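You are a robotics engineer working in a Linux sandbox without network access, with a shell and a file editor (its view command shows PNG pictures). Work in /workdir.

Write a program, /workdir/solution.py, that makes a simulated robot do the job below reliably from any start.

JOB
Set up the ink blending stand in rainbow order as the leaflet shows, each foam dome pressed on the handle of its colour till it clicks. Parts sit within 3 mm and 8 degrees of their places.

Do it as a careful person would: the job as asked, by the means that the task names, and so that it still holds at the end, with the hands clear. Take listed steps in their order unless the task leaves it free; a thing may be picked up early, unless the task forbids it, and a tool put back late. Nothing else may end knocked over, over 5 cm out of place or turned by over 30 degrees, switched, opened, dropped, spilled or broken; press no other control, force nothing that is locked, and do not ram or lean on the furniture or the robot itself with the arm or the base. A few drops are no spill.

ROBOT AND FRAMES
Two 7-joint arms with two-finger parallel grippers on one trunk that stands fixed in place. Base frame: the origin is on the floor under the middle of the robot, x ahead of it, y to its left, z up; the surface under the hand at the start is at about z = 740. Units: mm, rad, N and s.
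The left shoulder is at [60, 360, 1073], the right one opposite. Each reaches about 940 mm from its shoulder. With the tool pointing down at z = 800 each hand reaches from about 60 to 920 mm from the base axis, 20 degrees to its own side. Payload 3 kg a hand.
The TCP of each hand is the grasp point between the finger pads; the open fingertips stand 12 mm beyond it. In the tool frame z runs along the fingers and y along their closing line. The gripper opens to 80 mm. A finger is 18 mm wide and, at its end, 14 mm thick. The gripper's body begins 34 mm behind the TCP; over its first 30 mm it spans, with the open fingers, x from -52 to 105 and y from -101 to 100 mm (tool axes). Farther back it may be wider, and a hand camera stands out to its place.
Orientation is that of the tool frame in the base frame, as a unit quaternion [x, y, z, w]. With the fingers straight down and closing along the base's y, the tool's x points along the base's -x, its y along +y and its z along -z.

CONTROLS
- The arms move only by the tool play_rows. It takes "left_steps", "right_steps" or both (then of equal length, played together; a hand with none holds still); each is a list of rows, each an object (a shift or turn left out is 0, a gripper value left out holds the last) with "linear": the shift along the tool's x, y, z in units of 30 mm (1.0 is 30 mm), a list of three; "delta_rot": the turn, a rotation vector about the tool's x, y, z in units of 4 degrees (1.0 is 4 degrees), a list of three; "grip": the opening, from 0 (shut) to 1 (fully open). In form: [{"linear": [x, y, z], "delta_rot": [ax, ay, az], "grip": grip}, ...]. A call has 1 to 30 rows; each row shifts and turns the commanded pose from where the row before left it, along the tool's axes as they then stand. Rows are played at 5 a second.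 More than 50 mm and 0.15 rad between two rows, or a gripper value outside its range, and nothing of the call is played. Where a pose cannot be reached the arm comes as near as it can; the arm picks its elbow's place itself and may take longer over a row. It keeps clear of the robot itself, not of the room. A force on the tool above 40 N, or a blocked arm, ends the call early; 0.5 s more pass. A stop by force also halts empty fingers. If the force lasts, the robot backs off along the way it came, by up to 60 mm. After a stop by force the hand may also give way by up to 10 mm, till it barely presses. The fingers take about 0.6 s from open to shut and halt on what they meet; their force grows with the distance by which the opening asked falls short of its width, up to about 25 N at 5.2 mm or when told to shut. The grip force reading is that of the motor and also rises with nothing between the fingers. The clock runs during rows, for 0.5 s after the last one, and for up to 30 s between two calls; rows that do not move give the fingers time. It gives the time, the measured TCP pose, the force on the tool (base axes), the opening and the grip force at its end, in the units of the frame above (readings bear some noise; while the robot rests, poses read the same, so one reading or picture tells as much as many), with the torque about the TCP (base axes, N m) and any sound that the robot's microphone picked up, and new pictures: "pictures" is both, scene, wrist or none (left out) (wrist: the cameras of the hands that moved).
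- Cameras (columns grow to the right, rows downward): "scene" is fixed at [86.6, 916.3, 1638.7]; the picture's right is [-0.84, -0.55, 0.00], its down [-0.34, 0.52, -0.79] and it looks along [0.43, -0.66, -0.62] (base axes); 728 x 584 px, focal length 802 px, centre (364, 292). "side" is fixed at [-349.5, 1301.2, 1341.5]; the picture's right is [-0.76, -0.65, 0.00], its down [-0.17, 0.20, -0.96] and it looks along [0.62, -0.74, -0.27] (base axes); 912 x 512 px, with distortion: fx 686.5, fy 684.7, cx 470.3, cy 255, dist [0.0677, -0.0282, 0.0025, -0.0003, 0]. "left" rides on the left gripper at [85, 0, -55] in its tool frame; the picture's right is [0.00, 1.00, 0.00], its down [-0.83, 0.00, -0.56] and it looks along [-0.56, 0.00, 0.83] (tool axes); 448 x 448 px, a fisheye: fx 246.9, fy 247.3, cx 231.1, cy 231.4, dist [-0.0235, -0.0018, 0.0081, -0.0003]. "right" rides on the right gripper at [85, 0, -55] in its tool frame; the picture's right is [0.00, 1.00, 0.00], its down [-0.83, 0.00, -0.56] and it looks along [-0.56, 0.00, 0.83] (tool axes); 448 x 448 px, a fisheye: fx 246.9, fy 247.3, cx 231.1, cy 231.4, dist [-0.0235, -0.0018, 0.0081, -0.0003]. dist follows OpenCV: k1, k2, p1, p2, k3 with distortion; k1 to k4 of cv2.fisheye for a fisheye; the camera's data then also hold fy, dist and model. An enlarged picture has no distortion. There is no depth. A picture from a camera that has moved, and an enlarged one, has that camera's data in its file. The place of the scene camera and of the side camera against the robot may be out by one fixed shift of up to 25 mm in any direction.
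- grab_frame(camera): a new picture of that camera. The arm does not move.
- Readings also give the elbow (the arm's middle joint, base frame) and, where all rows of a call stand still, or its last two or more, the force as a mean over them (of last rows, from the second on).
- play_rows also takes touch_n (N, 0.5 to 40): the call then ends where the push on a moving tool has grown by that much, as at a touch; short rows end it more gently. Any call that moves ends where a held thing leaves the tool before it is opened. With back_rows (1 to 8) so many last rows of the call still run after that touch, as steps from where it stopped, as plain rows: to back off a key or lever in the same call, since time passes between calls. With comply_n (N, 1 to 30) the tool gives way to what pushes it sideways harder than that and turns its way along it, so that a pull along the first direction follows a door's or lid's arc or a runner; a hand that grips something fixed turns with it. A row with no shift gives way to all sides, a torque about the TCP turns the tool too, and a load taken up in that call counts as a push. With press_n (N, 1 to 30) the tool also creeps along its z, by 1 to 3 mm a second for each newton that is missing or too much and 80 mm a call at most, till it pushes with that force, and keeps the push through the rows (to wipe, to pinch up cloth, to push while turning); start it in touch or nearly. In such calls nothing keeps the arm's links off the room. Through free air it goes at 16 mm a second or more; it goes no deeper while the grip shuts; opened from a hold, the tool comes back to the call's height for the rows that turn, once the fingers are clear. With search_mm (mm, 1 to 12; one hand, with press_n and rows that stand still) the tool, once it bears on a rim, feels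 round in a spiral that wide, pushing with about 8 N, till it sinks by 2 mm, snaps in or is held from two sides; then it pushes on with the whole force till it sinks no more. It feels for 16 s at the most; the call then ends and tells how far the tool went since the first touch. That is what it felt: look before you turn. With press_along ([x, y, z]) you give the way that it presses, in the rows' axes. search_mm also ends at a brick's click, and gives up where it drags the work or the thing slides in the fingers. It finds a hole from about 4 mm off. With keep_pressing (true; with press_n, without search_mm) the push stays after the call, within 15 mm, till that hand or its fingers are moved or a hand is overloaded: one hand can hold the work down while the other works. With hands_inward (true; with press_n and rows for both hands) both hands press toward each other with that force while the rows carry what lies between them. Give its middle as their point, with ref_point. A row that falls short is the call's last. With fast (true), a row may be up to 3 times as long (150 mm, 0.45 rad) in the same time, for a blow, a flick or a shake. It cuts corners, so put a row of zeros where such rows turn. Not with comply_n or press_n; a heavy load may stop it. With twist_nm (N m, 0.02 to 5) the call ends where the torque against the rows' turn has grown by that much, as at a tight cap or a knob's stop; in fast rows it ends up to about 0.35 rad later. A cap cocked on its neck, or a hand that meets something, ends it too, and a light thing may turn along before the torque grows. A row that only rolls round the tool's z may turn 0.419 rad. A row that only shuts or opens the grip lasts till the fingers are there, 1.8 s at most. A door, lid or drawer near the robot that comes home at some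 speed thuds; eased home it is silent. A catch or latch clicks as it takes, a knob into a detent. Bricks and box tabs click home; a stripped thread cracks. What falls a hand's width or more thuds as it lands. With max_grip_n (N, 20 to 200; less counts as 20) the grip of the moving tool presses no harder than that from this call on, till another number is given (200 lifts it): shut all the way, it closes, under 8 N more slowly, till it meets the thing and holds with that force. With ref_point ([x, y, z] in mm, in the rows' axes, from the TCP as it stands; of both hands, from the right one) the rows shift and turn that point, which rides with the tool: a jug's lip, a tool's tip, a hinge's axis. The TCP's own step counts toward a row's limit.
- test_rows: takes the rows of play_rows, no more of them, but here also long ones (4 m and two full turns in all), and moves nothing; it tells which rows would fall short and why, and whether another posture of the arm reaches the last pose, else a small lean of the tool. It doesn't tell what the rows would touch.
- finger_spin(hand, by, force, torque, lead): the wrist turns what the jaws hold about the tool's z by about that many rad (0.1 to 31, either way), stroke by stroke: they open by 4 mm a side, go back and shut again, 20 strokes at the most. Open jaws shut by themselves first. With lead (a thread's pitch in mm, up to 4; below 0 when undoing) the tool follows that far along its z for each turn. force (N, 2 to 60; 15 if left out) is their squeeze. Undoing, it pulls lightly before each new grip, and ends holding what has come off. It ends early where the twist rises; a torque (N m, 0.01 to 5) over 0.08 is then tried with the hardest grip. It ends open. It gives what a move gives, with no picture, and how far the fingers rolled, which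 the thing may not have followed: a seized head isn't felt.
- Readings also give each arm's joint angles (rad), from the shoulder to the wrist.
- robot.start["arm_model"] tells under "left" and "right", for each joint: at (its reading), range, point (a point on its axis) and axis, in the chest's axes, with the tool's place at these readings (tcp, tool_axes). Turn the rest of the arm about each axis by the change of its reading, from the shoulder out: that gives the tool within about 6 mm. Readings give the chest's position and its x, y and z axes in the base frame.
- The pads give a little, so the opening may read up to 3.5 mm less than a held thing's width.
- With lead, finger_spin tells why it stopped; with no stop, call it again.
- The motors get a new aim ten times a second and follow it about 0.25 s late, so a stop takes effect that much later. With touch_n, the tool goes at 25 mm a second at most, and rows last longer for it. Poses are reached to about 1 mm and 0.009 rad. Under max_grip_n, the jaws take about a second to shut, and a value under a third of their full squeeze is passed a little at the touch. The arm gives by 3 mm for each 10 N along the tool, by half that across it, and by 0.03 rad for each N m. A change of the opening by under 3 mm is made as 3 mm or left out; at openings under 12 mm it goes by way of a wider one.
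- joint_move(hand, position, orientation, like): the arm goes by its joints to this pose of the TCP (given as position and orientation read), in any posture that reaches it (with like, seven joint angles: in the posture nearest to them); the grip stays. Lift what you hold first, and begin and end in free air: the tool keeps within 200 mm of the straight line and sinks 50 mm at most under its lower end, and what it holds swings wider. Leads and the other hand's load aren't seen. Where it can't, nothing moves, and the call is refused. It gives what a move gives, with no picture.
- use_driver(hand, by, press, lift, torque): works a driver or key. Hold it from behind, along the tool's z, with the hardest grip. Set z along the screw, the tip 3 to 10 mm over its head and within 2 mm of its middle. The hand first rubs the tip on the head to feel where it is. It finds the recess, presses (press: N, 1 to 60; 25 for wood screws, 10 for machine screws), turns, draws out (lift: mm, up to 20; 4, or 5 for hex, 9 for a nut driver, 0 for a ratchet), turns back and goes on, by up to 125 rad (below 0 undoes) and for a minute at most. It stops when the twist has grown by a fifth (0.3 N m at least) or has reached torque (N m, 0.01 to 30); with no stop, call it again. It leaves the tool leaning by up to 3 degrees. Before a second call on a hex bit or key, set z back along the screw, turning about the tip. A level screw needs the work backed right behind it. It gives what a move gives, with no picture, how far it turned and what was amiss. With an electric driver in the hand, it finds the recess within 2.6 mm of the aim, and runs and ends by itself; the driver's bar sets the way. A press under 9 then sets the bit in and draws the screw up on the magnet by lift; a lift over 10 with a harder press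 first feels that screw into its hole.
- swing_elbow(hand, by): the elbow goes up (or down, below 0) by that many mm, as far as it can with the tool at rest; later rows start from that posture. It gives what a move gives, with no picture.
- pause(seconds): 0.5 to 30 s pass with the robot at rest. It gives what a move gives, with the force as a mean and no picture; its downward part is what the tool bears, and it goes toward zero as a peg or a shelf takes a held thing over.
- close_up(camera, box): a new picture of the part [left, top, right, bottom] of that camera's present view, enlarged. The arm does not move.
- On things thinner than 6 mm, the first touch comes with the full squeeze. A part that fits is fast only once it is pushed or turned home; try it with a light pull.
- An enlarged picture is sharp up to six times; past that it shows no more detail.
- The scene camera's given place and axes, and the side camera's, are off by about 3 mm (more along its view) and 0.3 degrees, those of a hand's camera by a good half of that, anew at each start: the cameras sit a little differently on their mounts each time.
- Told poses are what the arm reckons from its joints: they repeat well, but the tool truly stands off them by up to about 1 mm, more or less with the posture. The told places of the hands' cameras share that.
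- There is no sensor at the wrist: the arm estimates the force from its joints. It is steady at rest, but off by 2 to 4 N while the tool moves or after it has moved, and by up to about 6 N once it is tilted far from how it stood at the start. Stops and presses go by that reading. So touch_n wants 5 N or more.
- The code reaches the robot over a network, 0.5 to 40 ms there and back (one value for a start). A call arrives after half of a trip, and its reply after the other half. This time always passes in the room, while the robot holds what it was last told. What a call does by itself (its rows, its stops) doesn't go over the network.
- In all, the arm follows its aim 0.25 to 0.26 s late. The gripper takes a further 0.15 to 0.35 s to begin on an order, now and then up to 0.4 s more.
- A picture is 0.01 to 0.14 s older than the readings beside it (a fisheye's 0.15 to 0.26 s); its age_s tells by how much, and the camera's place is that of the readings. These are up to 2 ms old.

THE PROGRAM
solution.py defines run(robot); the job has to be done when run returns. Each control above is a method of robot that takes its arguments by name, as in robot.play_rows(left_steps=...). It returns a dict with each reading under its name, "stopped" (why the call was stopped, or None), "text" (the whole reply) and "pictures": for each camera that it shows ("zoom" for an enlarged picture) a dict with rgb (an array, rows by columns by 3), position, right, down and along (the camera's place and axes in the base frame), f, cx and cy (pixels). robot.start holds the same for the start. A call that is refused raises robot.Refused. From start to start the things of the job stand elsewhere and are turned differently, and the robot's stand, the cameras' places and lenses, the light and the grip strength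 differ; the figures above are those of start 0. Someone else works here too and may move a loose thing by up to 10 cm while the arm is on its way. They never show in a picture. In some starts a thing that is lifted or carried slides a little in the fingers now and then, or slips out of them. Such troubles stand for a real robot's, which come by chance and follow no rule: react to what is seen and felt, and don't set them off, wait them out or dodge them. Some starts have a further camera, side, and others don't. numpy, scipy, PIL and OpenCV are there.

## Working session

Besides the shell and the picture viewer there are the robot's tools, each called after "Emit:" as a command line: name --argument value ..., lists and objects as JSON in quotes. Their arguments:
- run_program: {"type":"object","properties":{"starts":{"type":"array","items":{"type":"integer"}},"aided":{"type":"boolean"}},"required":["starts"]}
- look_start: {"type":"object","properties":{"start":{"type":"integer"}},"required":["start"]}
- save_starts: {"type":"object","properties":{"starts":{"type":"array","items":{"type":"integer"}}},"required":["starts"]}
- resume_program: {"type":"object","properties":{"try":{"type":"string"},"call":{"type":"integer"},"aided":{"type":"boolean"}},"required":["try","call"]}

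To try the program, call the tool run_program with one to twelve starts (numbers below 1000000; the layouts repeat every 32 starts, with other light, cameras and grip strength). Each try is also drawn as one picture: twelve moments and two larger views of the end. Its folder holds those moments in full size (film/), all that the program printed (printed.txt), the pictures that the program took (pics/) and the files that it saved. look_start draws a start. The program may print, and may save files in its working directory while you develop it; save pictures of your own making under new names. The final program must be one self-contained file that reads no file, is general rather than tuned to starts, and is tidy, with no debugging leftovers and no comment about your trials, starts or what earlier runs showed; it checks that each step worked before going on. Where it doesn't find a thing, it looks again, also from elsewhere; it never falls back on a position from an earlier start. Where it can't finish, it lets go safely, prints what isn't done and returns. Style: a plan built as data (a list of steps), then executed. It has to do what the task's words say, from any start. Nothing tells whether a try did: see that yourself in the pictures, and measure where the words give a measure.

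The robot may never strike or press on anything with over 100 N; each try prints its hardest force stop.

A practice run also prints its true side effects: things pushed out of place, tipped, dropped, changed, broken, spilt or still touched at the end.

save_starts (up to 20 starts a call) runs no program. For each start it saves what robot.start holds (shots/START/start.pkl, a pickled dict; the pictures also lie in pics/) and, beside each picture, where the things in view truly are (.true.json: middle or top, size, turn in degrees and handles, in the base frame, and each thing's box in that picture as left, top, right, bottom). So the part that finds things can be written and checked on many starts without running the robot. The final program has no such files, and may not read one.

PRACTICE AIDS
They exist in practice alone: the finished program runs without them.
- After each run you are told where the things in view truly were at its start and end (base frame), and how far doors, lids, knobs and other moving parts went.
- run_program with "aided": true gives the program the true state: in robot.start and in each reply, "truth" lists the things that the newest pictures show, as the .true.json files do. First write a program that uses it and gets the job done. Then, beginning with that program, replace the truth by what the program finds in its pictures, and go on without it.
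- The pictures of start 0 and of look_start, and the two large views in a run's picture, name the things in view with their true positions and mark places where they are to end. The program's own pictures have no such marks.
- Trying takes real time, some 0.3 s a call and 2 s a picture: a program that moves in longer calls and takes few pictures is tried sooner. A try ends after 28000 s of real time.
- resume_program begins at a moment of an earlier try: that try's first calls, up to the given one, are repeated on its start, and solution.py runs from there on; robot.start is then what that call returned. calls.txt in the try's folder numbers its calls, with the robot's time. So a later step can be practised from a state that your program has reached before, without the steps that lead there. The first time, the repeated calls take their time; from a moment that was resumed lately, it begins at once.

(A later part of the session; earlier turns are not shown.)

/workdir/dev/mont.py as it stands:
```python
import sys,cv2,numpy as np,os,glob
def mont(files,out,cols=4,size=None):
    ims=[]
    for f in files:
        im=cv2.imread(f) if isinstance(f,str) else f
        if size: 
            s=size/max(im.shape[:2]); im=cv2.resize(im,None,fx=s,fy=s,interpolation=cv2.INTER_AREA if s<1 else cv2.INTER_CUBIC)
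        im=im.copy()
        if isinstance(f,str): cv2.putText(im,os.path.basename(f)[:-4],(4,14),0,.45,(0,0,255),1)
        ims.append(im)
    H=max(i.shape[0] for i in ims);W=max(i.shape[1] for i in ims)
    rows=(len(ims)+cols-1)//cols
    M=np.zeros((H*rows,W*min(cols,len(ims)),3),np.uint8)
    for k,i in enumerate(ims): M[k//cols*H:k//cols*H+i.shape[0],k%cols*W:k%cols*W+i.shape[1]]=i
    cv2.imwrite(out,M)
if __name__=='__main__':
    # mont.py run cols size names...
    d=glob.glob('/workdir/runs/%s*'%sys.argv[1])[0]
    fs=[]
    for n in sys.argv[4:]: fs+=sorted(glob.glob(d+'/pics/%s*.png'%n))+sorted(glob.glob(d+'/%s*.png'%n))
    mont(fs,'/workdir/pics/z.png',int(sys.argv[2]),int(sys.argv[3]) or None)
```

```bash
cd /workdir && cat src/20_vision.py
```

```text
# ---------------------------------------------------------------- pictures

# Hue range in degrees, saturation range and least brightness, with the table's top taken as white.
TINTS = {
    "red": (-15, 13, 0.38, 2, 0.1), "orange": (13, 33, 0.62, 2, 0.45), "yellow": (40, 62, 0.54, 2, 0.3),
    "green": (85, 170, 0.28, 2, 0.1), "blue": (195, 240, 0.32, 2, 0.1), "purple": (245, 305, 0.27, 2, 0.1),
    "stand": (18, 40, 0.42, 0.72, 0.15), "board": (20, 44, 0.20, 0.43, 0.45),
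}
FISHEYE_RADIUS = 238
HAND_BODY = [box_skin((-21, y, -75), (22, y + 26, -33), 13) for y in range(-104, 104, 26)]
FINGER = [box_skin((-9, 0, -6), (9, 14, 12), 9),
          np.vstack([box_skin((-9, 7, -7), (9, 15, -5), 9), box_skin((-11, 11, -34), (11, 26, -22), 8)])]


def finger_lumps(opening):
    return [(lump + Y * opening / 2) * [1, side, 1] for lump in FINGER for side in (1, -1)]


def sample(image, pixels):
    """Bilinear look-up at an array of (column, row) pairs; 0 outside the picture."""
    pixels = np.asarray(pixels, np.float32) - 0.5
    return cv2.remap(image, pixels, None, cv2.INTER_LINEAR, borderMode=cv2.BORDER_CONSTANT)


class View:
    """One picture of a hand's camera, white-balanced, with what is needed to project into it."""

    def __init__(self, picture, tool, opening, offset, white):
        self.picture, self.tool, self.opening = picture, tool, opening
        self.axes = np.array([picture["right"], picture["down"], picture["along"]])
        self.eye = picture["position"] + tool[:3, :3] @ offset
        self.rgb = (picture["rgb"] / white).astype(np.float32)
        self.hsv = cv2.cvtColor(self.rgb, cv2.COLOR_RGB2HSV)
        self.fisheye = picture.get("model") == "fisheye"
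        self.centre = np.array([picture["cx"], picture["cy"]])
        self.focal = np.array([picture["f"], picture.get("fy", picture["f"])])
        self.masks, self.solid = {}, None
        rows, columns = np.indices(self.rgb.shape[:2])
        lens = np.hypot(columns - self.centre[0], rows - self.centre[1]) < FISHEYE_RADIUS
        self.open = (lens | (not self.fisheye)).astype(np.float32)
        self.past_body = self.open = self.clear_of(carry(tool, lump) for lump in HAND_BODY)
        self.open = self.clear_of(carry(tool, lump) for lump in finger_lumps(opening))

    def project(self, points):
        x, y, z = np.moveaxis((points - self.eye) @ self.axes.T, -1, 0)
        if self.fisheye:
            radius = np.hypot(x, y) + 1e-9
            angle = np.minimum(np.arctan2(radius, z), 1.6)
            scale = angle * np.polyval([*self.picture["dist"][::-1], 1], angle * angle) / radius
        else:
            scale = 1 / np.maximum(z, 5)
        return np.stack([x * scale, y * scale], -1) * self.focal + self.centre

    def ray(self, pixel):
        flat = (pixel - self.centre) / self.focal
        if self.fisheye:
            flat = cv2.fisheye.undistortPoints(flat.reshape(1, 1, 2), np.eye(3), np.array(self.picture["dist"]))
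        return unit(np.append(flat, 1) @ self.axes)

    def clear_of(self, lumps):
        """Mask of the pixels that neither the hand nor these convex lumps cover."""
        clear = self.open.copy()
        for lump in lumps:
            outline = cv2.convexHull(np.clip(self.project(lump), -2e4, 2e4).astype(np.int32))
            cv2.fillConvexPoly(clear, outline, 0)
        return clear

    def hiding(self, cover, solid=None):
        """This view without what some lumps cover, and without the points that `solid` tells to be buried."""
        view = copy(self)
        view.open, view.solid = self.clear_of(cover), solid
        return view

    def of_held(self):
        """This view for a part that is between the fingers."""
        view = copy(self)
        view.open, view.solid = self.past_body, self.in_fingers
        return view

    def in_fingers(self, points):
        """Which points lie in the fingers or in the shade right beside their pads."""
        x, y, z = np.moveaxis(carry(np.linalg.inv(self.tool), points), -1, 0)
        return (np.abs(x) < 10.5) & (np.abs(y) > self.opening / 2 - 2) & (z < 13.5)

    def sees(self, point):
        return sample(self.open, self.project(point)[None, None])[0, 0] > 0.9

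    def shows(self, tint, point):
        """Whether the tint is within a few mm of where a point appears."""
        pixels = self.project(point + grid(*[np.arange(-6, 7, 3)] * 3).reshape(1, -1, 3))
        return sample(self.mask(tint), pixels).mean() > 0.08

    def mask(self, tint):
        """How much each pixel, from 0 to 1, has this tint; white is a step of about 1 over its surroundings."""
        if tint == "white":
            return np.log(self.rgb.min(-1) + 0.02) / 0.3
        if tint not in self.masks:
            first, last, pale, deep, dark = TINTS[tint]
            hue, saturation, value = cv2.split(self.hsv)
            off_hue = np.abs((hue - (first + last) / 2 + 180) % 360 - 180) - (last - first) / 2
            margin = np.minimum.reduce([-off_hue / 5, (saturation - pale) / 0.12,
                                        (deep - saturation) / 0.12, (value - dark) / 0.1])
            self.masks[tint] = np.clip(margin + 0.5, 0, 1)
        return self.masks[tint]


# ---------------------------------------------------------------- fitting shapes to pictures

LOOSE = np.array([8, 8, 8, 0.3, 0.3, 0.3])
FLAT = np.array([8, 8, 2, 0.004, 0.004, 0.2])
ON_TABLE = np.array([8, 8, 0.01, 1e-4, 1e-4, 0.2])
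UNTURNED = np.array([8, 8, 8, 1e-4, 1e-4, 1e-4])
FINE = (3, 2, 2, 1.2, 1.2, 0.8)


def contrast_of(first, second):
    return np.linalg.norm(first - second, axis=-1) / (np.linalg.norm(first + second, axis=-1) / 2 + 0.3)


def measure_edges(shape, tint, pose, view, reach):
    """Look across each edge for where it is in the picture.

    Returns points, normals, offsets along the normals, strengths (0 to 1), kinds and mm per pixel.
    """
    points, normals, coloured = shape.edges(pose, view.eye)
    pixel = np.linalg.norm(pose[:3, 3] - view.eye) / view.focal[0]
    if len(points):
        pixel = np.median(np.linalg.norm(points - view.eye, axis=1)) / view.focal[0]
        rim = view.project(points[:, None] + normals[:, None] * (np.array([[-2.5], [0], [2.5]]) * pixel))
        keep = (sample(view.open, rim).min(1) > 0.9) & (coloured | (reach <= max(2.5, 2.5 * pixel)))
        if view.solid:
            sight = points[:, None] + unit(view.eye - points)[:, None] * np.arange(0, 40, 4)[:, None]
            keep &= ~view.solid(sight).any(1)
        points, normals, coloured = points[keep], normals[keep], coloured[keep]
    if not len(points):
        return points, normals, np.zeros(0), np.zeros(0), coloured, pixel
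    step = max(0.8 * pixel, reach / 12)
    span = int(np.ceil(reach / step))
    offsets = np.arange(-span - 3, span + 4) * step
    pixels = view.project(points[:, None] + normals[:, None] * offsets[:, None])
    rgb, mask, free = sample(view.rgb, pixels), sample(view.mask(tint), pixels), sample(view.open, pixels) > 0.9

    def drop(values):
        return (values[:, 1:-5] + values[:, 2:-4] - values[:, 4:-2] - values[:, 5:-1]) / 2

    contrast = np.linalg.norm(drop(rgb), axis=-1) / (np.linalg.norm(rgb[:, 3:-3], axis=-1) + 0.3)
    strength = np.where(coloured[:, None], drop(mask), contrast / (contrast + 0.12))
    strength = np.clip(strength, 0, 1) * (free[:, 1:-5] & free[:, 5:-1])
    best = np.argmax(strength * (contrast + 0.1) * np.exp(-0.5 * (offsets[3:-3] / reach) ** 2), 1)
    index = np.arange(len(points))
    near = rgb[index[:, None], best[:, None] + np.arange(7)]
    inner, outer = near[:, :2].mean(1, keepdims=True), near[:, -2:].mean(1, keepdims=True)
    share = ((near[:, 1:-1] - outer) * (inner - outer)).sum(-1) / (((inner - outer) ** 2).sum(-1) + 1e-6)
    found = offsets[best + 3] + (np.clip(share, 0, 1).sum(1) - 2.5) * step
    return points, normals, found, strength[index, best], coloured, pixel


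def fit(shape, tint, pose, views, reaches, slack):
    """Refine a pose on the edges in the views, looking less far in each round.

    `slack` tells how far (three shifts, three turns) the pose may be off. Returns the pose and its support:
    the share of the edges (of the coloured ones, if it has any) that are where it puts them.
    """
    stiffness = np.diag(1 / np.square(slack))
    moved, support = np.zeros(6), 0.0
    for reach in reaches:
        middle = carry(pose, shape.middle)
        rows = []
        for view in views:
            points, normals, found, strength, coloured, pixel = measure_edges(shape, tint, pose, view, reach)
            rows.append(np.column_stack([normals, np.cross(points - middle, normals), found, strength, coloured,
                                         np.full(len(found), pixel)]))
        rows = np.vstack(rows)
        if len(rows) < 12:
            return pose, 0.0
        slopes, (found, strength, coloured, pixel) = rows[:, :6], rows[:, 6:].T
        trust = strength ** 2 / (pixel ** 2 + 0.2 ** 2)
        change = np.zeros(6)
        for width in (1.0, 0.5, 0.25, 0.2):
            scale = np.maximum(reach * width, 0.7 * pixel)
            weighted = slopes.T * (trust / (1 + ((found - slopes @ change) / scale) ** 2) ** 2)
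            change = np.linalg.solve(weighted @ slopes + stiffness, weighted @ found - stiffness @ moved)
        moved += change
        pose = frame(middle + change[:3], turn(change[3:])) @ frame(-middle) @ pose
        hit = np.abs(found - slopes @ change) < np.maximum(1.2 * pixel, 0.7)
        counted = coloured if coloured.any() else np.ones(len(rows))
        support = (np.minimum(strength * 2, 1) * hit * counted).sum() / max(counted.sum(), 12 if coloured.any() else 50)
    return pose, support


def best_fit(shape, tint, starts, view, reaches, likely):
    """Of the fits from several starts the one whose edges agree most closely; `likely` is an axis that is favoured."""
    def merit(result):
        _, _, found, strength, coloured, _ = measure_edges(shape, tint, result[0], view, 0.8)
        hits = np.minimum(strength * 2, 1) * np.exp(-(found / 0.35) ** 2)
        return (((hits - 0.3) / np.where(coloured, 55, 40)).sum()
                + 0.08 * (unit(result[0][:3, 2]) @ likely > np.cos(7 * DEG)))

    free = max((fit(shape, tint, start, [view], reaches, LOOSE) for start in starts), key=merit)
    steady = fit(shape, tint, starts[0], [view], reaches, UNTURNED)
    return steady if merit(steady) + shape.steadiness > merit(free) else free


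def search(shape, tint, poses, extent, views):
    """Each pose slid, by up to `extent` along the three axes, to where its outline fits best; the best first."""
    shifts = grid(*[np.arange(-most, most + 1, 3.5) for most in extent]).reshape(-1, 3)
    found = []
    for pose in poses:
        middle = carry(pose, shape.middle)
        gain, count = np.zeros(len(shifts)), 10.0
        for view in views:
            points, normals, coloured = shape.edges(pose, view.eye)
            points, normals = points[coloured][::2], normals[coloured][::2]
            if len(points):
                slide = (view.project(middle + shifts) - view.project(middle))[:, None]
                inner, outer = (view.project(points + normals * gap) + slide for gap in (-2.2, 2.2))
                mask, free = view.mask(tint), sample(view.open, outer)
                gain += (np.clip(sample(mask, inner) - sample(mask, outer), -1, 1) * free).sum(1)
                count += free.sum(1)
        found.append(((gain / count).max(), shifted(pose, shifts[np.argmax(gain / count)])))
    return [pose for _, pose in sorted(found, key=lambda pair: -pair[0])]


def fit_any_way_up(shape, tint, turns, centre, views):
    """Pose and support of a shape that lies near `centre`, turned about like one of `turns`."""
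    def merit(result):
        edges = [measure_edges(shape, tint, result[0], view, 2.5)[2:5] for view in views]
        return sum((np.minimum(strength * 2, 1) * np.exp(-(found / 1.8) ** 2) - 0.5)[coloured].sum()
                   for found, strength, coloured in edges)

    starts = search(shape, tint, [frame(centre - axes @ shape.middle, axes) for axes in turns], (7, 7, 7), views)[:8]
    starts += [leant(start, shape.middle, X * np.pi) for start in starts]
    return max((fit(shape, tint, start, views, (6, 5, 4) + FINE, LOOSE) for start in starts), key=merit)


def along_sight(pose, eye, point, normal, level):
    """The pose slid along the line of sight, which a picture tells least well, till one of its points
    is near the plane in which it is expected."""
    point = carry(pose, point)
    sight = unit(point - eye)
    slide = (level - point @ normal) / (sight @ normal)
    return shifted(pose, sight * slide * 0.7) if abs(slide) < 6 else pose


def slide_onto_marks(shape, pose, views, radius):
    """The pose slid sideways to where the edges of a shape without colour show the most contrast."""
    steps = np.arange(-radius, radius + 0.1, 1.0)
    shifts = grid(steps, steps, [0]).reshape(-1, 1, 3)
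    gain, count = np.zeros(len(shifts)), 20.0
    for view in views:
        points, normals, _ = shape.edges(pose, view.eye)
        gaps = normals * np.maximum(1.2 * np.linalg.norm(points - view.eye, axis=1) / view.focal[0], 0.8)[:, None]
        inner, outer = (view.project(points + shifts + gap) for gap in (-gaps, gaps))
        contrast = contrast_of(sample(view.rgb, inner), sample(view.rgb, outer))
        free = np.minimum(sample(view.open, inner), sample(view.open, outer)) > 0.9
        gain += (free * contrast / (contrast + 0.12)).sum(1)
        count += free.sum(1)
    return shifted(pose, shifts[np.argmax(gain / count), 0])


def mosaic(views, layers, places):
    """Mean of picture layers over the views at a grid of places; near views count most."""
    total, weights = 0.0, 1e-3
    for view in views:
        pixels = view.project(places)
        weight = sample(view.open, pixels) / (1 + (np.linalg.norm(places - view.eye, axis=-1) / 450) ** 6)
        total = total + np.array([sample(layer, pixels) for layer in layers(view)]) * weight
        weights = weights + weight
    return total / weights, weights


def white_rings(views, places):
    """Evidence, from 0 to 1, for a white ring with a dark middle at each place of a grid with 4 mm cells."""
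    evidence = np.zeros(places.shape[:2])
    for view in views:
        pixels = view.project(places)
        light = sample(view.mask("white"), pixels)
        ring, outside = (np.array([np.roll(light, np.rint(out[:2] * cells).astype(int), (0, 1)) for out in around(8)])
                         for cells in (2.8, 5.3))
        score = np.clip(ring - outside, -1, 1).mean(0) * np.clip(ring.min(0) - light, 0, 1)
        evidence = np.maximum(evidence, score * cv2.erode(sample(view.open, pixels), np.ones((5, 5))))
    return cv2.GaussianBlur(evidence, (0, 0), 0.7)


def peaks_of(votes, least):
    """Indices of the highest peaks of a grid, the highest first."""
    peaks = np.argwhere((votes == cv2.dilate(votes, np.ones((9, 9)))) & (votes > least))
    return sorted(map(tuple, peaks), key=lambda peak: -votes[peak])[:8]


def best_rectangle(evidence, places, size, rim, yaws):
    """Pose on the table of the rectangle that has the most evidence inside and the least in its rim."""
    cell = places[1, 0, 0] - places[0, 0, 0]
    steps = np.arange(-round(max(size) * 0.8 / cell), round(max(size) * 0.8 / cell) + 1) * cell
    best = (-np.inf, None)
    for yaw in yaws:
        local = np.abs(grid(steps, steps, [0])[:, :, 0] @ turn(Z * yaw))[..., :2] - np.divide(size, 2)
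        inside, wider = (np.clip(0.5 - (local - margin).max(-1) / cell, 0, 1) for margin in (0, rim))
        kernel = inside / inside.sum() - (wider - inside) / (wider - inside).sum()
        score = cv2.filter2D(evidence.astype(np.float32), -1, kernel, borderType=cv2.BORDER_CONSTANT)
        if score.max() > best[0]:
            x, y, _ = places.reshape(-1, 3)[score.argmax()]
            best = (score.max(), frame((x, y, TABLE), turn(Z * yaw)))
    return best


def table_white(pictures):
    """The colour of the bare table, which fills most of the upper part of a hand's picture."""
    pixels = np.concatenate([p["rgb"][15:130, 110:350].reshape(-1, 3) for p in pictures]).astype(float) + 1
    blueness = pixels[:, 2] / pixels[:, 0]
    return np.median(pixels[blueness > np.median(blueness) - 0.08], 0)


def camera_offset(views):
    """How far the camera sits off its told place, in tool axes, judged by the two open finger pads."""
    view = views[0]
    brightest = np.max([cv2.GaussianBlur(v.rgb.mean(-1), (0, 0), 0.7) for v in views], 0)
    across, pads = np.zeros((3, 3)), np.zeros(3)
    for side in (1, -1):
        pad = np.array([2.1, side * (view.opening / 2 + 4), 1.2])
        corner = view.project(carry(view.tool, pad)).astype(int) - 42
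        patch = brightest[corner[1]:corner[1] + 84, corner[0]:corner[0] + 84]
        dark = np.clip((1.9 - patch / np.median(patch[36:48, 36:48])) / 0.5 + 0.5, 0, 1)
        labels = cv2.connectedComponents((dark > 0).astype(np.uint8))[1]
        dark = dark * (labels == np.bincount(labels[36:48, 36:48].ravel()).argmax())
        pixel = corner + 0.5 + (np.indices(dark.shape)[::-1] * dark).sum((1, 2)) / dark.sum()
        ray = view.ray(pixel) @ view.tool[:3, :3]
        across += np.eye(3) - np.outer(ray, ray)
        pads += (np.eye(3) - np.outer(ray, ray)) @ pad
    offset = np.linalg.solve(across, pads) - carry(np.linalg.inv(view.tool), view.eye)
    return offset if np.linalg.norm(offset) < 8 else np.zeros(3)
```

```bash
cd /workdir && cat src/40_arm.py src/50_grasps.py
```

```text
# ---------------------------------------------------------------- the arms

CRUISE = 915.0
SINKING = 18.0      # mm a row on the way down to the things, slow enough for a force stop to be gentle
CAMERA = np.array([85.0, 0, -55])
PLAIN_JOINTS = (0.0, -0.3, 0.0, 2.5, 0.0, 1.0, -0.8)    # elbow up, with the tool down
INWARD_JOINTS = (0.5, 0.3, 0.0, 2.3, 1.8, 1.2, -1.2)    # elbow up, with the tool towards the other hand
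STILL = [{"linear": [0, 0, 0]}] * 2


def attitude(lean, yaw):
    """Axes of a tool that hangs down, is turned by `yaw` and then leant by a rotation vector."""
    return turn(lean) @ turn(Z * yaw) @ DOWN


def rows_between(poses):
    steps = [np.linalg.inv(first) @ second for first, second in zip(poses, poses[1:])]
    return [{"linear": (step[:3, 3] / 30).tolist(),
             "delta_rot": (Rotation.from_matrix(step[:3, :3]).as_rotvec() / (4 * DEG)).tolist()} for step in steps]


class Arm:
    """One arm with its gripper and camera; `readings` is shared by both arms."""

    def __init__(self, robot, side, readings):
        self.robot, self.side, self.readings = robot, side, readings
        self.sign = 1 if side == "left" else -1
        self.shoulder = np.array([60, self.sign * 360, 1073])
        self.rest = frame((400, self.sign * 480, 1030), DOWN)
        self.offset, self.white = np.zeros(3), np.ones(3)
        self.last_view = None
        self.clicked = False

    @property
    def pose(self):
        return frame(self.readings[self.side + "_position"],
                     Rotation.from_quat(self.readings[self.side + "_orientation"]).as_matrix())

    @property
    def width(self):
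        return self.readings[self.side + "_width"]

    @property
    def joints(self):
        return list(self.readings[self.side + "_joint angles"])

    @property
    def wound_up(self):
        """Whether the upper arm has twisted far round, which leaning the tool does bit by bit."""
        return abs(self.joints[2]) > 1.3

    def wrist(self, poses):
        """Where the forearm ends for these tool poses."""
        along = poses[..., :3, 2]
        flange = poses[..., :3, 3] - 207 * along
        return flange + 88 * unit(np.cross(np.cross(along, self.shoulder - flange), along))

    def bend(self, poses):
        """About how far the tool is bent down from the line of the forearm."""
        span = self.wrist(poses) - self.shoulder
        length, outward = np.linalg.norm(span, axis=-1), unit(span * [1, 1, 0])
        at_wrist = np.arccos(np.clip((393 ** 2 + length ** 2 - 327 ** 2) / (2 * 393 * length), -1, 1))
        forearm = at_wrist + 12 * DEG - np.arcsin(span[..., 2] / length)
        return np.arctan2(-poses[..., 2, 2], (poses[..., :3, 2] * outward).sum(-1)) - forearm

    def bearing(self, place):
        return np.arctan2(place[..., 1] - self.shoulder[1], place[..., 0] - self.shoulder[0])

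    def roll(self, poses):
        """The turn of the last joint from the middle of its range."""
        x, z = poses[..., :3, 0], poses[..., :3, 2]
        level = x + (z - Z) * (x[..., 2] / (1 - z[..., 2]))[..., None]
        return wrap(np.arctan2(-level[..., 1], -level[..., 0]) - self.bearing(poses[..., :3, 3]) + self.sign * 45 * DEG)

    def yaw(self, pose):
        return self.roll(pose) + self.bearing(pose[:3, 3]) - self.sign * 45 * DEG

    def line(self, start, end, stride=45.0, angle=0.13, count=1):
        """Poses from one pose to another, turning the way that the last joint can go."""
        leans = [swing(-Z, pose[:3, 2]) for pose in (start, end)]
        yaws = [self.yaw(pose) for pose in (start, end)]
        turning = np.linalg.norm(leans[1] - leans[0]) + abs(yaws[1] - yaws[0])
        count = max(count, int(np.ceil(max(apart(start, end) / stride, turning / angle))))
        return [frame(start[:3, 3] + t * (end[:3, 3] - start[:3, 3]),
                      attitude(leans[0] + t * (leans[1] - leans[0]), yaws[0] + t * (yaws[1] - yaws[0])))
                for t in np.arange(1, count + 1) / count]

    def path(self, waypoints, stride, angle=0.13, sinking=SINKING):
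        poses = [self.pose]
        for waypoint in waypoints:
            drop = poses[-1][2, 3] - waypoint[2, 3] if waypoint[2, 3] < CRUISE - 3 else 0
            poses += self.line(poses[-1], waypoint, stride, angle, max(1, int(np.ceil(drop / sinking))))
        return poses

    def can_follow(self, waypoints):
        rows = rows_between(self.path(waypoints, 400, 0.6, 400))
        return "every row is in reach" in self.robot.test_rows(**{self.side + "_steps": rows})

    def play(self, rows, **options):
        """Play any number of rows; returns why they were stopped, if they were."""
        for first in range(0, len(rows), 30):
            reply = self.robot.play_rows(**{self.side + "_steps": rows[first:first + 30]}, **options)
            self.readings.update(reply)
            self.clicked |= any(sound in str(reply.get("heard")) for sound in ("snap", "click"))
            note_reply(self, reply)  # dev
            if reply["stopped"]:
                return reply["stopped"]
        return None

    def go(self, *waypoints, opening=None, stride=45.0):
        rows = rows_between(self.path(waypoints, stride)) + STILL
        if opening is not None:
            rows[0]["grip"] = opening / 80
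        stopped = self.play(rows)
        if stopped or apart(self.pose, waypoints[-1]) > 8:
            note("    stuck", self.side, r1(self.pose[:3, 3]), "for", r1(waypoints[-1][:3, 3]), r1(self.joints))  # dev
            raise Stuck(f"the {self.side} arm did not get there: {stopped or 'out of reach'}")

    def swing_to(self, pose, joints=PLAIN_JOINTS):
        """Go through free air by the joints, into the posture nearest to these; failing that, along a line."""
        before = self.joints  # dev
        try:
            self.readings.update(self.robot.joint_move(
                hand=self.side, position=pose[:3, 3].tolist(), like=list(joints),
                orientation=Rotation.from_matrix(pose[:3, :3]).as_quat().tolist()))
        except self.robot.Refused:
            note("    joint_move refused", self.side, r1(before), r1(pose[:3, 3], 0))  # dev
            self.go(pose)
            self.keep_elbow_up()
        note("    swung", self.side, r1(before), r1(self.joints), r1(self.pose[:3, 3], 0), "elbow", r1(self.readings[self.side + "_elbow"], 0), "t", self.readings["time"])  # dev
        if apart(self.pose, pose) > 8:
            raise Stuck(f"the {self.side} arm did not get there: {self.readings['stopped']}")

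    def keep_elbow_up(self):
        """Raise an elbow that has strayed to the side, where there may be a wall."""
        sideways = unit(np.cross(Z, self.wrist(self.pose) - self.shoulder))
        if abs((self.readings[self.side + "_elbow"] - self.shoulder) @ sideways) > 90:
            before = (r1(self.readings[self.side + "_elbow"], 0), r1(self.joints), self.readings["time"], self.pose)  # dev
            self.readings.update(self.robot.swing_elbow(hand=self.side, by=200))
            note("    elbow", self.side, *before[:2], "->", r1(self.readings[self.side + "_elbow"], 0), r1(self.joints), r1(self.readings["time"] - before[2]), r1(apart(self.pose, before[3])), self.readings["stopped"])  # dev

    def settle(self, target):
        """Go to a pose and take out what is left over sideways."""
        for _ in range(4):
            self.go(target, stride=15)
            if np.linalg.norm((self.pose - target)[:2, 3]) < 0.35:
                return

    def feel(self, target, stride=3.0):
        """Go slowly till the target or a touch; returns how far above the target the hand ended."""
        self.play(rows_between(self.path([target], stride)), touch_n=7)
        return self.pose[2, 3] - target[2, 3]

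    def press(self, forces):
        """Press along the tool with one force after the other till it clicks, and back off; tell whether it did."""
        self.clicked = False
        for force in forces:
            if not self.clicked:
                self.play(STILL * 2, press_n=force)
                note("    pressed", force, r1(self.pose[:3, 3]), self.readings[self.side + "_wrist_force"], self.clicked)  # dev
        self.play(rows_between(self.path([shifted(self.pose, Z * 48)], 12)) + STILL)
        return self.clicked

    def grip(self, opening):
        """Open or shut; foam that gives way can end the call early, so it is repeated."""
        for _ in range(3):
            if not self.play([{"grip": opening / 80}]):
                return

    def view(self, picture):
        return View(picture, self.pose, self.width, self.offset, self.white)

    def look(self):
        self.last_view = self.view(self.robot.grab_frame(camera=self.side)["pictures"][self.side])
        return self.last_view

    def look_closely(self, point, radius):
        """An enlarged picture of a ball around a point."""
        lens = self.last_view
        point = carry(lens.tool @ np.linalg.inv(self.pose), point)
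        half = min(lens.focal[0] * np.arctan2(radius, np.linalg.norm(point - lens.eye)), 150)
        middle = np.clip(lens.project(point), half, len(lens.rgb) - half)
        box = [round(float(edge)) for edge in (*(middle - half), *(middle + half))]
        return self.view(self.robot.close_up(camera=self.side, box=box)["pictures"]["zoom"])


# ---------------------------------------------------------------- choosing grasps and places

@dataclass(frozen=True)
class Grip:
    """How one kind of part is taken; heights count from the part's base, and angles are in degrees."""
    bands: tuple        # (height, width) of the places for the pads; all but the first serve on a lying part only
    play: float         # how far the middle of the pads may be off a band
    squeeze: float      # the opening asked for while the part is held
    turns: int          # the number of ways round in which it may be held
    skews: tuple        # (about its axis, across it): how the jaws may be askew when nothing else will do
    seat_tips: float    # height of the fingertips when it is taken to its seat
    seat_pitch: int     # how far the tool may then be pitched against the part
    seat_drop: float    # how far above its seat the fingers may be held up
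    rim: float          # how far above its seat it first meets it
    caught: float       # how far above its seat it is so well in that it may be let go

    @property
    def width(self):
        return self.bands[0][1]

    @property
    def empty(self):
        """The opening under which there is nothing between the fingers."""
        return max(self.squeeze + 0.7, 10)


GRIPS = {
    "ink": Grip(((12, 36),), 15, 0, 4, tuple(product((0, -10, 10, -20, 20), repeat=2)), 15, 20, 7.5, 8, 5.5),
    "handle": Grip(((56.3, 31.6), (20, 19.8), (11, 19.8)), 7, 0, 36, tuple(product([0], (0, -11, 11, -22, 22))),
                   48, 20, 4, 20, 12),
    "dome": Grip(((10, 31.7),), 6, 22, 24, ((0, 0), (0, -10), (0, 10)), 2.5, 20, 4, 8, 5),
}
GAP = 6.0
HAND_BOXES = (((-22, -102, -100), (22, 102, -34)), ((-53, -13, -83), (-29, 13, -44)), ((20, -14, -100), (112, 14, -68)),
              ((73, -14, -68), (96, 14, -47)), ((-46, -90, -150), (46, 90, -108)), ((-50, -50, -270), (50, 50, -150)))
FINGER_BOXES = (((-9, 0, -6), (9, 14, 12)), ((-10, 5, -14), (10, 20, -6)), ((-11, 8, -34), (11, 26, -14)))
HAND = np.concatenate([box_skin(*box, 12) for box in HAND_BOXES])
FINGER_SKIN = np.concatenate([box_skin(*box, 5) for box in FINGER_BOXES])
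FOREARM = 65 * unit(box_skin((-1, -1, -1), (1, 1, 0), 0.4))


@dataclass
class Option:
    """A pose for one arm's tool, to take a part or to put it somewhere."""
    cost: float
    arm: Arm
    pose: np.ndarray
    opening: float = 0.0
    direct: bool = False


def spins(kind):
    count = GRIPS[kind].turns
    return np.array([frame(axes=turn(Z * 2 * np.pi * k / count)) for k in range(count)])


def carry_all(poses, points):
    return points @ poses[:, :3, :3].swapaxes(1, 2) + poses[:, None, :3, 3]


def finger_points(opening):
    return np.vstack([(FINGER_SKIN + Y * opening / 2) * [1, side, 1] for side in (1, -1)])


def is_upset(hold):
    """Whether a part is held so far off its axis that this hand cannot stand it up."""
    return bool(hold[2, 2] > -0.48)


def room_between(hold, other, shut):
    """The least gap between two hands with these holds on one part, as either of them comes or goes."""
    gaps, opened = [], finger_points(shut + 2 * GAP)[::3]
    hand = np.vstack([HAND[HAND[:, 2] > -110][::2], opened])
    skin = np.vstack([finger_points(shut)[::2], hand, opened - Z * 12, opened - Z * 26])
    for still, moving in ((hold, other), (other, hold)):
        points = carry(np.linalg.inv(still) @ moving, skin)
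        folded = np.where(Y, np.abs(points) - shut / 2, points)
        gaps += [-box_depth(points, *box).max() for box in HAND_BOXES]
        gaps += [-box_depth(folded, *box).max() for box in FINGER_BOXES]
    return min(gaps)


def meetings(arms, holds, place):
    """Costs and pairs of tool poses with which both arms have their holds on a part at a place."""
    level = turn(swing(unit(holds[1][:3, 2] - holds[0][:3, 2]), Y * arms[0].sign))
    poses = np.array([frame(place, turn(Y * angle * DEG) @ level) @ frame(-holds[0][:3, 3]) @ holds
                      for angle in range(0, 360, 15)])
    return [(sum((arm.roll(pose) - arm.sign * 70 * DEG) ** 2 + 8 * pose[2, 2] for arm, pose in zip(arms, pair)), pair)
            for pair in poses]


def rate(arm, poses, relief, opening, most_lift, part=None):
    """Lift tool poses clear of the relief; returns the costs and poses of those that will do.

    `part` is the relief of a part that the fingers have to pass on their way down.
    """
    poses = poses[(np.linalg.norm(arm.wrist(poses) - arm.shoulder, axis=1) < 722) & (poses[:, 2, 2] < -0.46)]
    poses = poses[(abs(arm.roll(poses)) < 160 * DEG) & (arm.bend(poses) > -25 * DEG)]
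    fingers = finger_points(opening)
    poses = poses[relief.overlap(carry_all(poses, fingers[::3]), 1.5) < most_lift]
    wrist = arm.wrist(poses)
    forearm = [(wrist + unit(arm.shoulder - wrist) * along)[:, None] + FOREARM for along in (0, 80, 160)]
    points = np.concatenate([carry_all(poses, np.vstack([HAND, fingers])), *forearm], 1)
    tight, fair, ample = (np.maximum(relief.overlap(points, margin) + 1.5, 0) for margin in (1.5, 4.5, 9))
    lift = np.where(fair <= most_lift, fair, tight)
    stretch = np.linalg.norm(wrist + np.outer(lift, Z) - arm.shoulder, axis=1)
    good = (lift <= most_lift) & (stretch < 718)
    if part is not None:
        good &= part.overlap(points, 1.5) <= lift
    poses[:, 2, 3] += lift
    sight = carry_all(poses, np.linspace(0.25, 0.9, 12)[:, None] * CAMERA) + Z * np.linspace(0, 25, 12)[:, None]
    lean = np.arccos(np.clip(-poses[:, 2, 2], -1, 1))
    costs = (1.2 * lean + 5 * np.maximum(lean - 40 * DEG, 0) + 0.25 * lift + 4.0 * (fair > lift) + (ample > lift + 1)
             + 1.5 * (relief.overlap(sight, 4.5) > 0) + np.maximum(stretch - 695, 0) ** 2 / 120
             + 4 * np.maximum(abs(arm.roll(poses)) - 130 * DEG, 0) + 4 * np.maximum(10 * DEG - arm.bend(poses), 0))
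    return costs[good], poses[good]


def effort(arm, poses):
    """A small cost for turning the hand away from how it stands."""
    turning = np.abs(arm.roll(poses) - arm.roll(arm.pose)) + np.linalg.norm(poses[:, :3, 2] - arm.pose[:3, 2], axis=1)
    return 0.1 * turning + 0.8 * np.minimum(turning / (12 * DEG), 1)


class Planner:
    """Finds ways to take one part and to put it in its seat or, failing that, on a free spot.

    A hold is the tool's pose in the frame of the part.
    """

    def __init__(self, world, arms, part, lumps=()):
        self.world, self.arms, self.part, self.grip = world, arms, part, GRIPS[part.kind]
        self.relief = Relief(world.solids(but=part) + list(lumps))

    def places(self, arm, hold, targets, drop):
        """Costs and tool poses for putting the part, held this way, on the targets."""
        poses = (np.reshape(targets, (-1, 1, 4, 4)) @ spins(self.part.kind) @ hold).reshape(-1, 4, 4)
        return rate(arm, poses, self.relief, self.grip.width + 8, drop)

    def seatings(self, arm, hold):
        return self.places(arm, hold, [self.world.seat(self.part)], self.grip.seat_drop)

    def standings(self, arm, hold):
        return self.places(arm, hold, self.spots, 4 if self.part.kind == "handle" else 12)

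    def takeovers(self, hold):
        """Costs and holds with which the other hand can take the part out of this hold."""
        square = 0 if self.part.kind == "ink" else np.arctan2(hold[1, 1], hold[0, 1])
        upright = next(own for own, _, _, cost in self.seating_holds() if cost == 0)
        holds = np.array([frame(axes=turn(Z * square) @ quarter) @ upright for quarter in quarter_turns()])
        room = np.array([room_between(hold, other, self.grip.width) for other in holds])
        return 8 / room[room > 2], holds[room > 2]

    def seat_is_free(self):
        """Whether the part can be brought into its seat at all."""
        taken = self.world.loose_near(self.world.seat(self.part)[:3, 3], 34, self.part)
        return not taken and any(len(self.seatings(arm, hold)[0])
                                 for (hold, *_), arm in product(self.seating_holds(), self.arms))

    @cached_property
    def spots(self):
        """Poses on bare table from which the part is easier to take on."""
        places = AREA[::6, ::6].reshape(-1, 3)
        bare = cv2.erode(self.world.bare.astype(np.uint8), np.ones((19, 19)))[::6, ::6].ravel() > 0
        places = places[bare & (places[:, 0] > 345) & (places[:, 1] < 430)]
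        room = sum(self.relief.overlap(places[:, None], margin) < 1 for margin in (30, 48, 66, 90))
        seat = self.world.seat(self.part)
        last = min(self.arms, key=lambda arm: np.linalg.norm(seat[:3, 3] - arm.shoulder))
        far = np.linalg.norm((places - last.shoulder)[:, :2], axis=1) > 740
        cost = np.linalg.norm(places - seat[:3, 3], axis=1) / 250 - room + 99 * (far | (room < 1))
        spots = []
        while len(spots) < 4 and cost.min() < 50:
            spots.append(frame(places[cost.argmin()], seat[:3, :3]))
            cost = cost + 1.5 * (np.linalg.norm(places - spots[-1][:3, 3], axis=1) < 120) + 99 * (cost == cost.min())
        return spots

    def seating_holds(self):
        """Holds as (hold, opening, most lift, cost)."""
        grip = self.grip
        for pitch in np.arange(-grip.seat_pitch, grip.seat_pitch + 1, 10) * DEG:
            height = grip.seat_tips + 12 * np.cos(pitch) + 9 * abs(np.sin(pitch))
            yield frame(Z * height, turn(Y * pitch) @ DOWN), grip.width + 2 * GAP, 1.5, 4.5 * abs(pitch)

    def moving_holds(self, skews):
        """Holds that serve to move the part on, if not to seat it; keeping back from the band gains reach."""
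        grip, tilt = self.grip, tilt_of(self.part.pose) / DEG
        pitches = [p for p in range(-180, 180, 6) if abs(abs(p) - tilt) <= 60]
        for (height, width), (skew, roll), pitch, back in product(
                grip.bands if 45 < tilt < 135 else grip.bands[:1], skews, pitches, np.array([0, 0.4, 0.8]) * grip.play):
            axes = Rotation.from_euler("ZXY", (skew, roll, pitch), degrees=True).as_matrix() @ DOWN
            askew = np.hypot(skew, roll)
            yield (frame(Z * height, axes) @ frame(-Z * (3 + back)), width + 2 * GAP + 0.45 * askew,
                   max(grip.play - back, 1.5), 0.2 * back + 0.15 * askew)

    def grasps(self, direct=True):
        """Options for taking the part, the best first; with `direct` false, none that lead to its seat."""
        grip, own, options = self.grip, Relief(self.part.lumps()), []
        ways = [(0, self.seating_holds())] * direct
        ways += [(5, self.moving_holds(grip.skews[:1])), (7, self.moving_holds(grip.skews[1:]))]
        turned = self.part.pose @ spins(self.part.kind)
        for base, holds in ways:
            if min((option.cost for option in options), default=np.inf) < base + 2.5:
                continue
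            for (hold, opening, most_lift, extra), arm in product(holds, self.arms):
                costs, poses = rate(arm, turned @ hold, self.relief, opening, most_lift, own)
                if len(costs):
                    onward = (self.seatings(arm, hold) if base == 0 else
                              self.takeovers(hold) if is_upset(hold) else self.standings(arm, hold))
                    costs += base + extra + effort(arm, poses) + onward[0].min(initial=np.inf)
                    for miss in self.part.misses:
                        costs += 3.0 * (np.linalg.norm(poses[:, :3, :3] - miss[:3, :3], axis=(1, 2)) < 0.5)
                    options += [Option(cost, arm, pose, opening, direct and (base == 0 or is_upset(hold)))
                                for cost, pose in zip(costs, poses) if cost < np.inf]
        return sorted(options, key=lambda option: option.cost)

    def follow(self, option, moved):
        """The same grasp on the part after its pose was corrected by `moved`, or None if it is blocked now."""
        pose = shifted(option.pose, carry(moved, option.pose[:3, 3]) - option.pose[:3, 3])
        _, poses = rate(option.arm, pose[None], self.relief, option.opening, 3.0, Relief(self.part.lumps()))
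        return replace(option, pose=poses[0]) if len(poses) else None
```

```bash
cd /workdir && cat dev/lib.py dev/edit.py build.py && sed -n 236,262p runs/019_start1/log.txt | cut -c1-170 && grep -h -A0 "down nudge" runs/019_start*/log.txt | awk '{print $3, $6}' | sort | uniq -c | sort -k2,2 -k3,3n | awk '{printf "%s x (%s %s); ", $1, $2, $3}'
```

```text
import sys; sys.path.insert(0,'/workdir/dev')
import sol as S, numpy as np, cv2, glob, os, functools
from data import *
from mont import mont
np.set_printoptions(precision=2,suppress=True,linewidth=170)
@functools.cache
def calib(run):
    d=glob.glob('/workdir/runs/%s'%run)[0]
    out={}
    for side in ('left','right'):
        ps=[pic(f) for f in sorted(glob.glob(d+'/pics/00[1-9]_%s.png'%side))][:6]
        w=S.table_white(ps)
        out[side]=(S.camera_offset([S.View(p,tool_of(p),80,np.zeros(3),w) for p in ps]),w)
    return out
def V(run,name,side,opening):
    p=rp(run+'/',name) if False else pic(glob.glob('/workdir/runs/%s/pics/%s_*.png'%(run,name))[0])
    for k in ('position','right','down','along'): p[k]=np.array(p[k])
    o,w=calib(run)[side]
    return S.View(p,tool_of(p),opening,o,w)
def frames(run):
    """(name, side, is_zoom) of the hand pictures after the survey"""
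    side=None
    for f in sorted(glob.glob('/workdir/runs/%s/pics/*.png'%run),key=lambda f:int(os.path.basename(f).split('_')[0])):
        n,k=os.path.basename(f)[:-4].split('_')
        if k in('left','right'): side=k
        if int(n)>9 and k in ('left','right','zoom'): yield n,side,k=='zoom'
def stand_true(run):
    t=truth(start_of(run))['stand']
    return S.frame((*t['centre'][:2],740),S.turn(S.Z*t['yaw']*S.DEG))
def sub(p,*pairs):
    p='/workdir/src/'+p
    s=open(p).read()
    for a,b in pairs:
        if isinstance(a,tuple): a=s[s.index(a[0]):s.index(a[1],s.index(a[0])) if a[1] else None]
        assert s.count(a)==1,(p,a,s.count(a))
        s=s.replace(a,b)
    open(p,'w').write(s)
import glob,sys
src=''.join(open(f).read() for f in sorted(glob.glob('/workdir/src/*.py')))
dev=src+open('/workdir/dev/devnotes.py').read()
open('/workdir/dev/sol.py','w').write(dev)
if 'final' in sys.argv:
    open('/workdir/solution.py','w').write(''.join(l for l in src.splitlines(True) if not l.rstrip().endswith('# dev')).rstrip()+'\n')
elif len(sys.argv)>1: open('/workdir/solution.py','w').write(dev+''.join(open(a).read() for a in sys.argv[1:] if a!='dev'))
    grasp right c0.7 [577.0, -87.0, 755.0] tilt 0 roll 63 bend 25 o43 direct
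    seen orange dome [577.2, -86.9, 740.9] tilt 0.0 sup 1.0 moved 0.2
    shut 24.6 10.0 at [0.5, 0.0, 0.2]
    hold [0.4, 0.2, 14.4] [-0.1, 0.2, 14.8] axis [-0.0, 0.3] was [-0.4, 0.3, 14.7] sup 1.0 w 24.6
    place seatings right c0.8 [678.0, -271.0, 825.0] tilt 0 roll 78 bend 36 o0
    place seatings right c0.0 [677.0, -272.0, 825.0] tilt 0 roll 78 bend 36 o0
    hold [0.3, 0.4, 14.4] [-0.0, 0.4, 14.6] axis [-0.0, 0.3] was [-0.1, 0.2, 14.8] sup 1.0 w 24.6
    stand [4.0, -4.2, -0.3] sup 0.87
    handle [[3.5, -2.9, 0.3], [3.7, -3.8, 62.3]] sup 0.76
    place seatings right c0.0 [678.0, -272.0, 825.0] tilt 0 roll 78 bend 36 o0
    down nudge 0.0 [0.7, -0.3, 1.6] F [0.0, -1.5, 4.8] click False w 30.4
    stand [9.6, -0.5, -0.4] sup 0.69
    result orange dome False [8.8, 0.8, 2.4] tilt 1.2 sup 0.93
orange dome  t 661.3 q3 [-0.7, -0.3] real 1096
    grasp right c0.9 [679.0, -273.0, 827.0] tilt 1 roll 93 bend 37 o43 direct
    seen orange dome [678.6, -272.9, 812.8] tilt 1.2 sup 0.98 moved 0.3
    stand [3.4, 2.3, 2.5] sup 0.93
    grasp right c0.9 [679.0, -273.0, 827.0] tilt 0 roll 123 bend 36 o43 direct
    seen orange dome [679.0, -272.8, 812.9] tilt 0.0 sup 1.0 moved 0.5
    stand [-7.0, 1.1, -2.0] sup 1.0
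    grasp right c0.0 [679.0, -273.0, 827.0] tilt 0 roll 123 bend 36 o43 direct
    seen orange dome [679.3, -272.6, 812.4] tilt 0.0 sup 1.0 moved 0.6
    stand [-9.8, 0.8, 0.1] sup 1.0
    shut 30.4 23.1 at [-0.0, -0.1, 0.3]
    hold [0.8, 0.3, 14.0] [0.2, 0.3, 14.4] axis [0.2, -0.1] was [-0.1, -0.1, 14.8] sup 1.0 w 30.4
    place seatings right c0.1 [674.0, -268.0, 825.0] tilt 0 roll 123 bend 35 o0
    place seatings right c0.0 [675.0, -268.0, 825.0] tilt 0 roll 123 bend 35 o0
160 x ( ); 1 x (-1.1 -0.4]); 1 x (-1.1 -0.2]); 2 x (-1.1 7.8]); 1 x (-1.1 8.0]); 1 x (-1.1 22.5]); 1 x (-2.0 23.4]); 1 x (0.0 -0.7]); 2 x (0.0 -0.5]); 2 x (0.0 -0.4]); 6 x (0.0 -0.3]); 9 x (0.0 -0.2]); 8 x (0.0 -0.1]); 3 x (0.0 0.0]); 5 x (0.0 -0.0]); 6 x (0.0 0.1]); 5 x (0.0 0.2]); 4 x (0.0 0.3]); 4 x (0.0 0.4]); 9 x (0.0 0.5]); 7 x (0.0 0.6]); 7 x (0.0 0.7]); 1 x (0.0 0.8]); 4 x (0.0 0.9]); 5 x (0.0 1.0]); 5 x (0.0 1.1]); 2 x (0.0 1.2]); 3 x (0.0 1.3]); 4 x (0.0 1.4]); 4 x (0.0 1.5]); 8 x (0.0 1.6]); 6 x (0.0 1.7]); 1 x (0.0 1.8]); 7 x (0.0 1.9]); 1 x (0.0 2.0]); 2 x (0.0 2.1]); 2 x (0.0 2.2]); 2 x (0.0 2.3]); 2 x (0.0 2.4]); 1 x (0.0 2.7]); 1 x (0.0 2.9]); 1 x (0.0 3.0]); 1 x (0.0 3.2]); 2 x (0.0 3.9]); 1 x (0.0 5.5]); 1 x (0.0 6.6]); 1 x (0.0 6.7]); 1 x (0.0 6.9]); 1 x (0.0 16.3]); 1 x (0.0 20.9]); 1 x (1.1 2.0]); 1 x (1.1 2.1]); 1 x (1.1 2.4]); 1 x (1.1 22.0]); 1 x (2.0 3.6]); 
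```

```bash
cd /workdir && ls runs/019_start1 runs/019_start1/pics | head -30; ls runs/019_start1/pics | wc -l; head -12 runs/019_start1/calls.txt | cut -c1-200; df -h /workdir | tail -1; sed -n 345,372p runs/019_start2/log.txt | cut -c1-170
```

```text
runs/019_start1:
calls.txt
film
film.png
log.txt
pics
printed.txt
solution.py

runs/019_start1/pics:
000_left.json
000_left.png
000_right.json
000_right.png
000_scene.json
000_scene.png
000_side.json
000_side.png
001_left.json
001_left.png
001_right.json
001_right.png
002_left.json
002_left.png
002_right.json
002_right.png
003_left.json
003_left.png
003_right.json
003_right.png
420
1 2.0 s play_rows
2 3.5 s play_rows
3 5.1 s play_rows
4 7.5 s play_rows
5 9.0 s play_rows
6 10.6 s play_rows
7 27.1 s play_rows
8 27.1 s test_rows
9 31.0 s play_rows
10 31.0 s grab_frame
11 31.1 s close_up
12 31.2 s test_rows
/dev/vda        252G  2.8G   79G   4% /
    seen blue dome [660.2, -50.0, 813.1] tilt 2.6 sup 1.0 moved 1.1
    stand [7.0, -1.1, 0.7] sup 1.0
    grasp left c0.2 [660.0, -50.0, 828.0] tilt 0 roll -124 bend 49 o43 direct
    seen blue dome [659.6, -49.7, 811.7] tilt 0.0 sup 1.0 moved 1.6
    stand [-3.4, 0.7, -1.0] sup 0.58
    shut 30.8 40.6 at [-0.5, 0.2, 0.8]
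    hold [1.0, 0.4, 15.0] [0.9, 0.4, 15.1] axis [-1.4, -0.5] was [0.6, 0.1, 15.3] sup 1.0 w 30.8
    place seatings left c0.1 [667.0, -51.0, 825.0] tilt 1 roll -125 bend 53 o0
    place seatings left c0.0 [667.0, -51.0, 825.0] tilt 1 roll -125 bend 53 o0
    hold [0.8, 0.3, 15.0] [0.9, 0.3, 14.9] axis [-1.4, -0.5] was [0.9, 0.4, 15.1] sup 1.0 w 30.8
    stand [6.0, -0.9, -0.1] sup 0.78
    handle [[-9.9, -0.7, -0.6], [-8.1, 0.4, 61.3]] sup 0.91
Setback: the blue handle is not as it was left
    hold [1.6, 0.3, 14.6] [1.1, 0.3, 15.0] axis [-1.4, -0.5] was [0.9, 0.3, 14.9] sup 1.0 w 30.4
    place standings left c0.2 [544.0, -227.0, 755.0] tilt 1 roll -123 bend 54 o0
    hold [1.5, 0.4, 14.7] [1.2, 0.4, 14.9] axis [-1.4, -0.5] was [1.1, 0.3, 15.0] sup 1.0 w 30.4
purple dome  t 915.1 q3 [0.3, 0.1] real 1568
    grasp right c1.4 [541.0, -337.0, 760.0] tilt 6 roll -79 bend 4 o43 direct
    seen purple dome [545.4, -339.9, 746.8] tilt 31.2 sup 1.0 moved 4.5
    grasp left c1.6 [540.0, -335.0, 759.0] tilt 31 roll 52 bend 16 o43 direct
    seen purple dome [545.9, -335.3, 746.1] tilt 21.6 sup 1.0 moved 4.6
    grasp right c2.9 [540.0, -336.0, 762.0] tilt 5 roll -32 bend 11 o43 direct
    seen purple dome [545.7, -336.1, 746.5] tilt 24.1 sup 1.0 moved 0.9
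    grasp right c2.5 [539.0, -337.0, 762.0] tilt 5 roll -31 bend 7 o43 direct
    seen purple dome [545.7, -336.6, 745.8] tilt 21.8 sup 1.0 moved 0.9
    shut 24.1 14.2 at [0.1, 0.4, -0.5]
    hold [-4.8, -0.5, 15.1] [-4.8, -0.5, 15.1] axis [16.5, 3.3] was [-4.7, -1.4, 15.6] sup 1.0 w 24.1
    place seatings right c1.5 [718.0, -59.0, 826.0] tilt 17 roll -63 bend 76 o0
```

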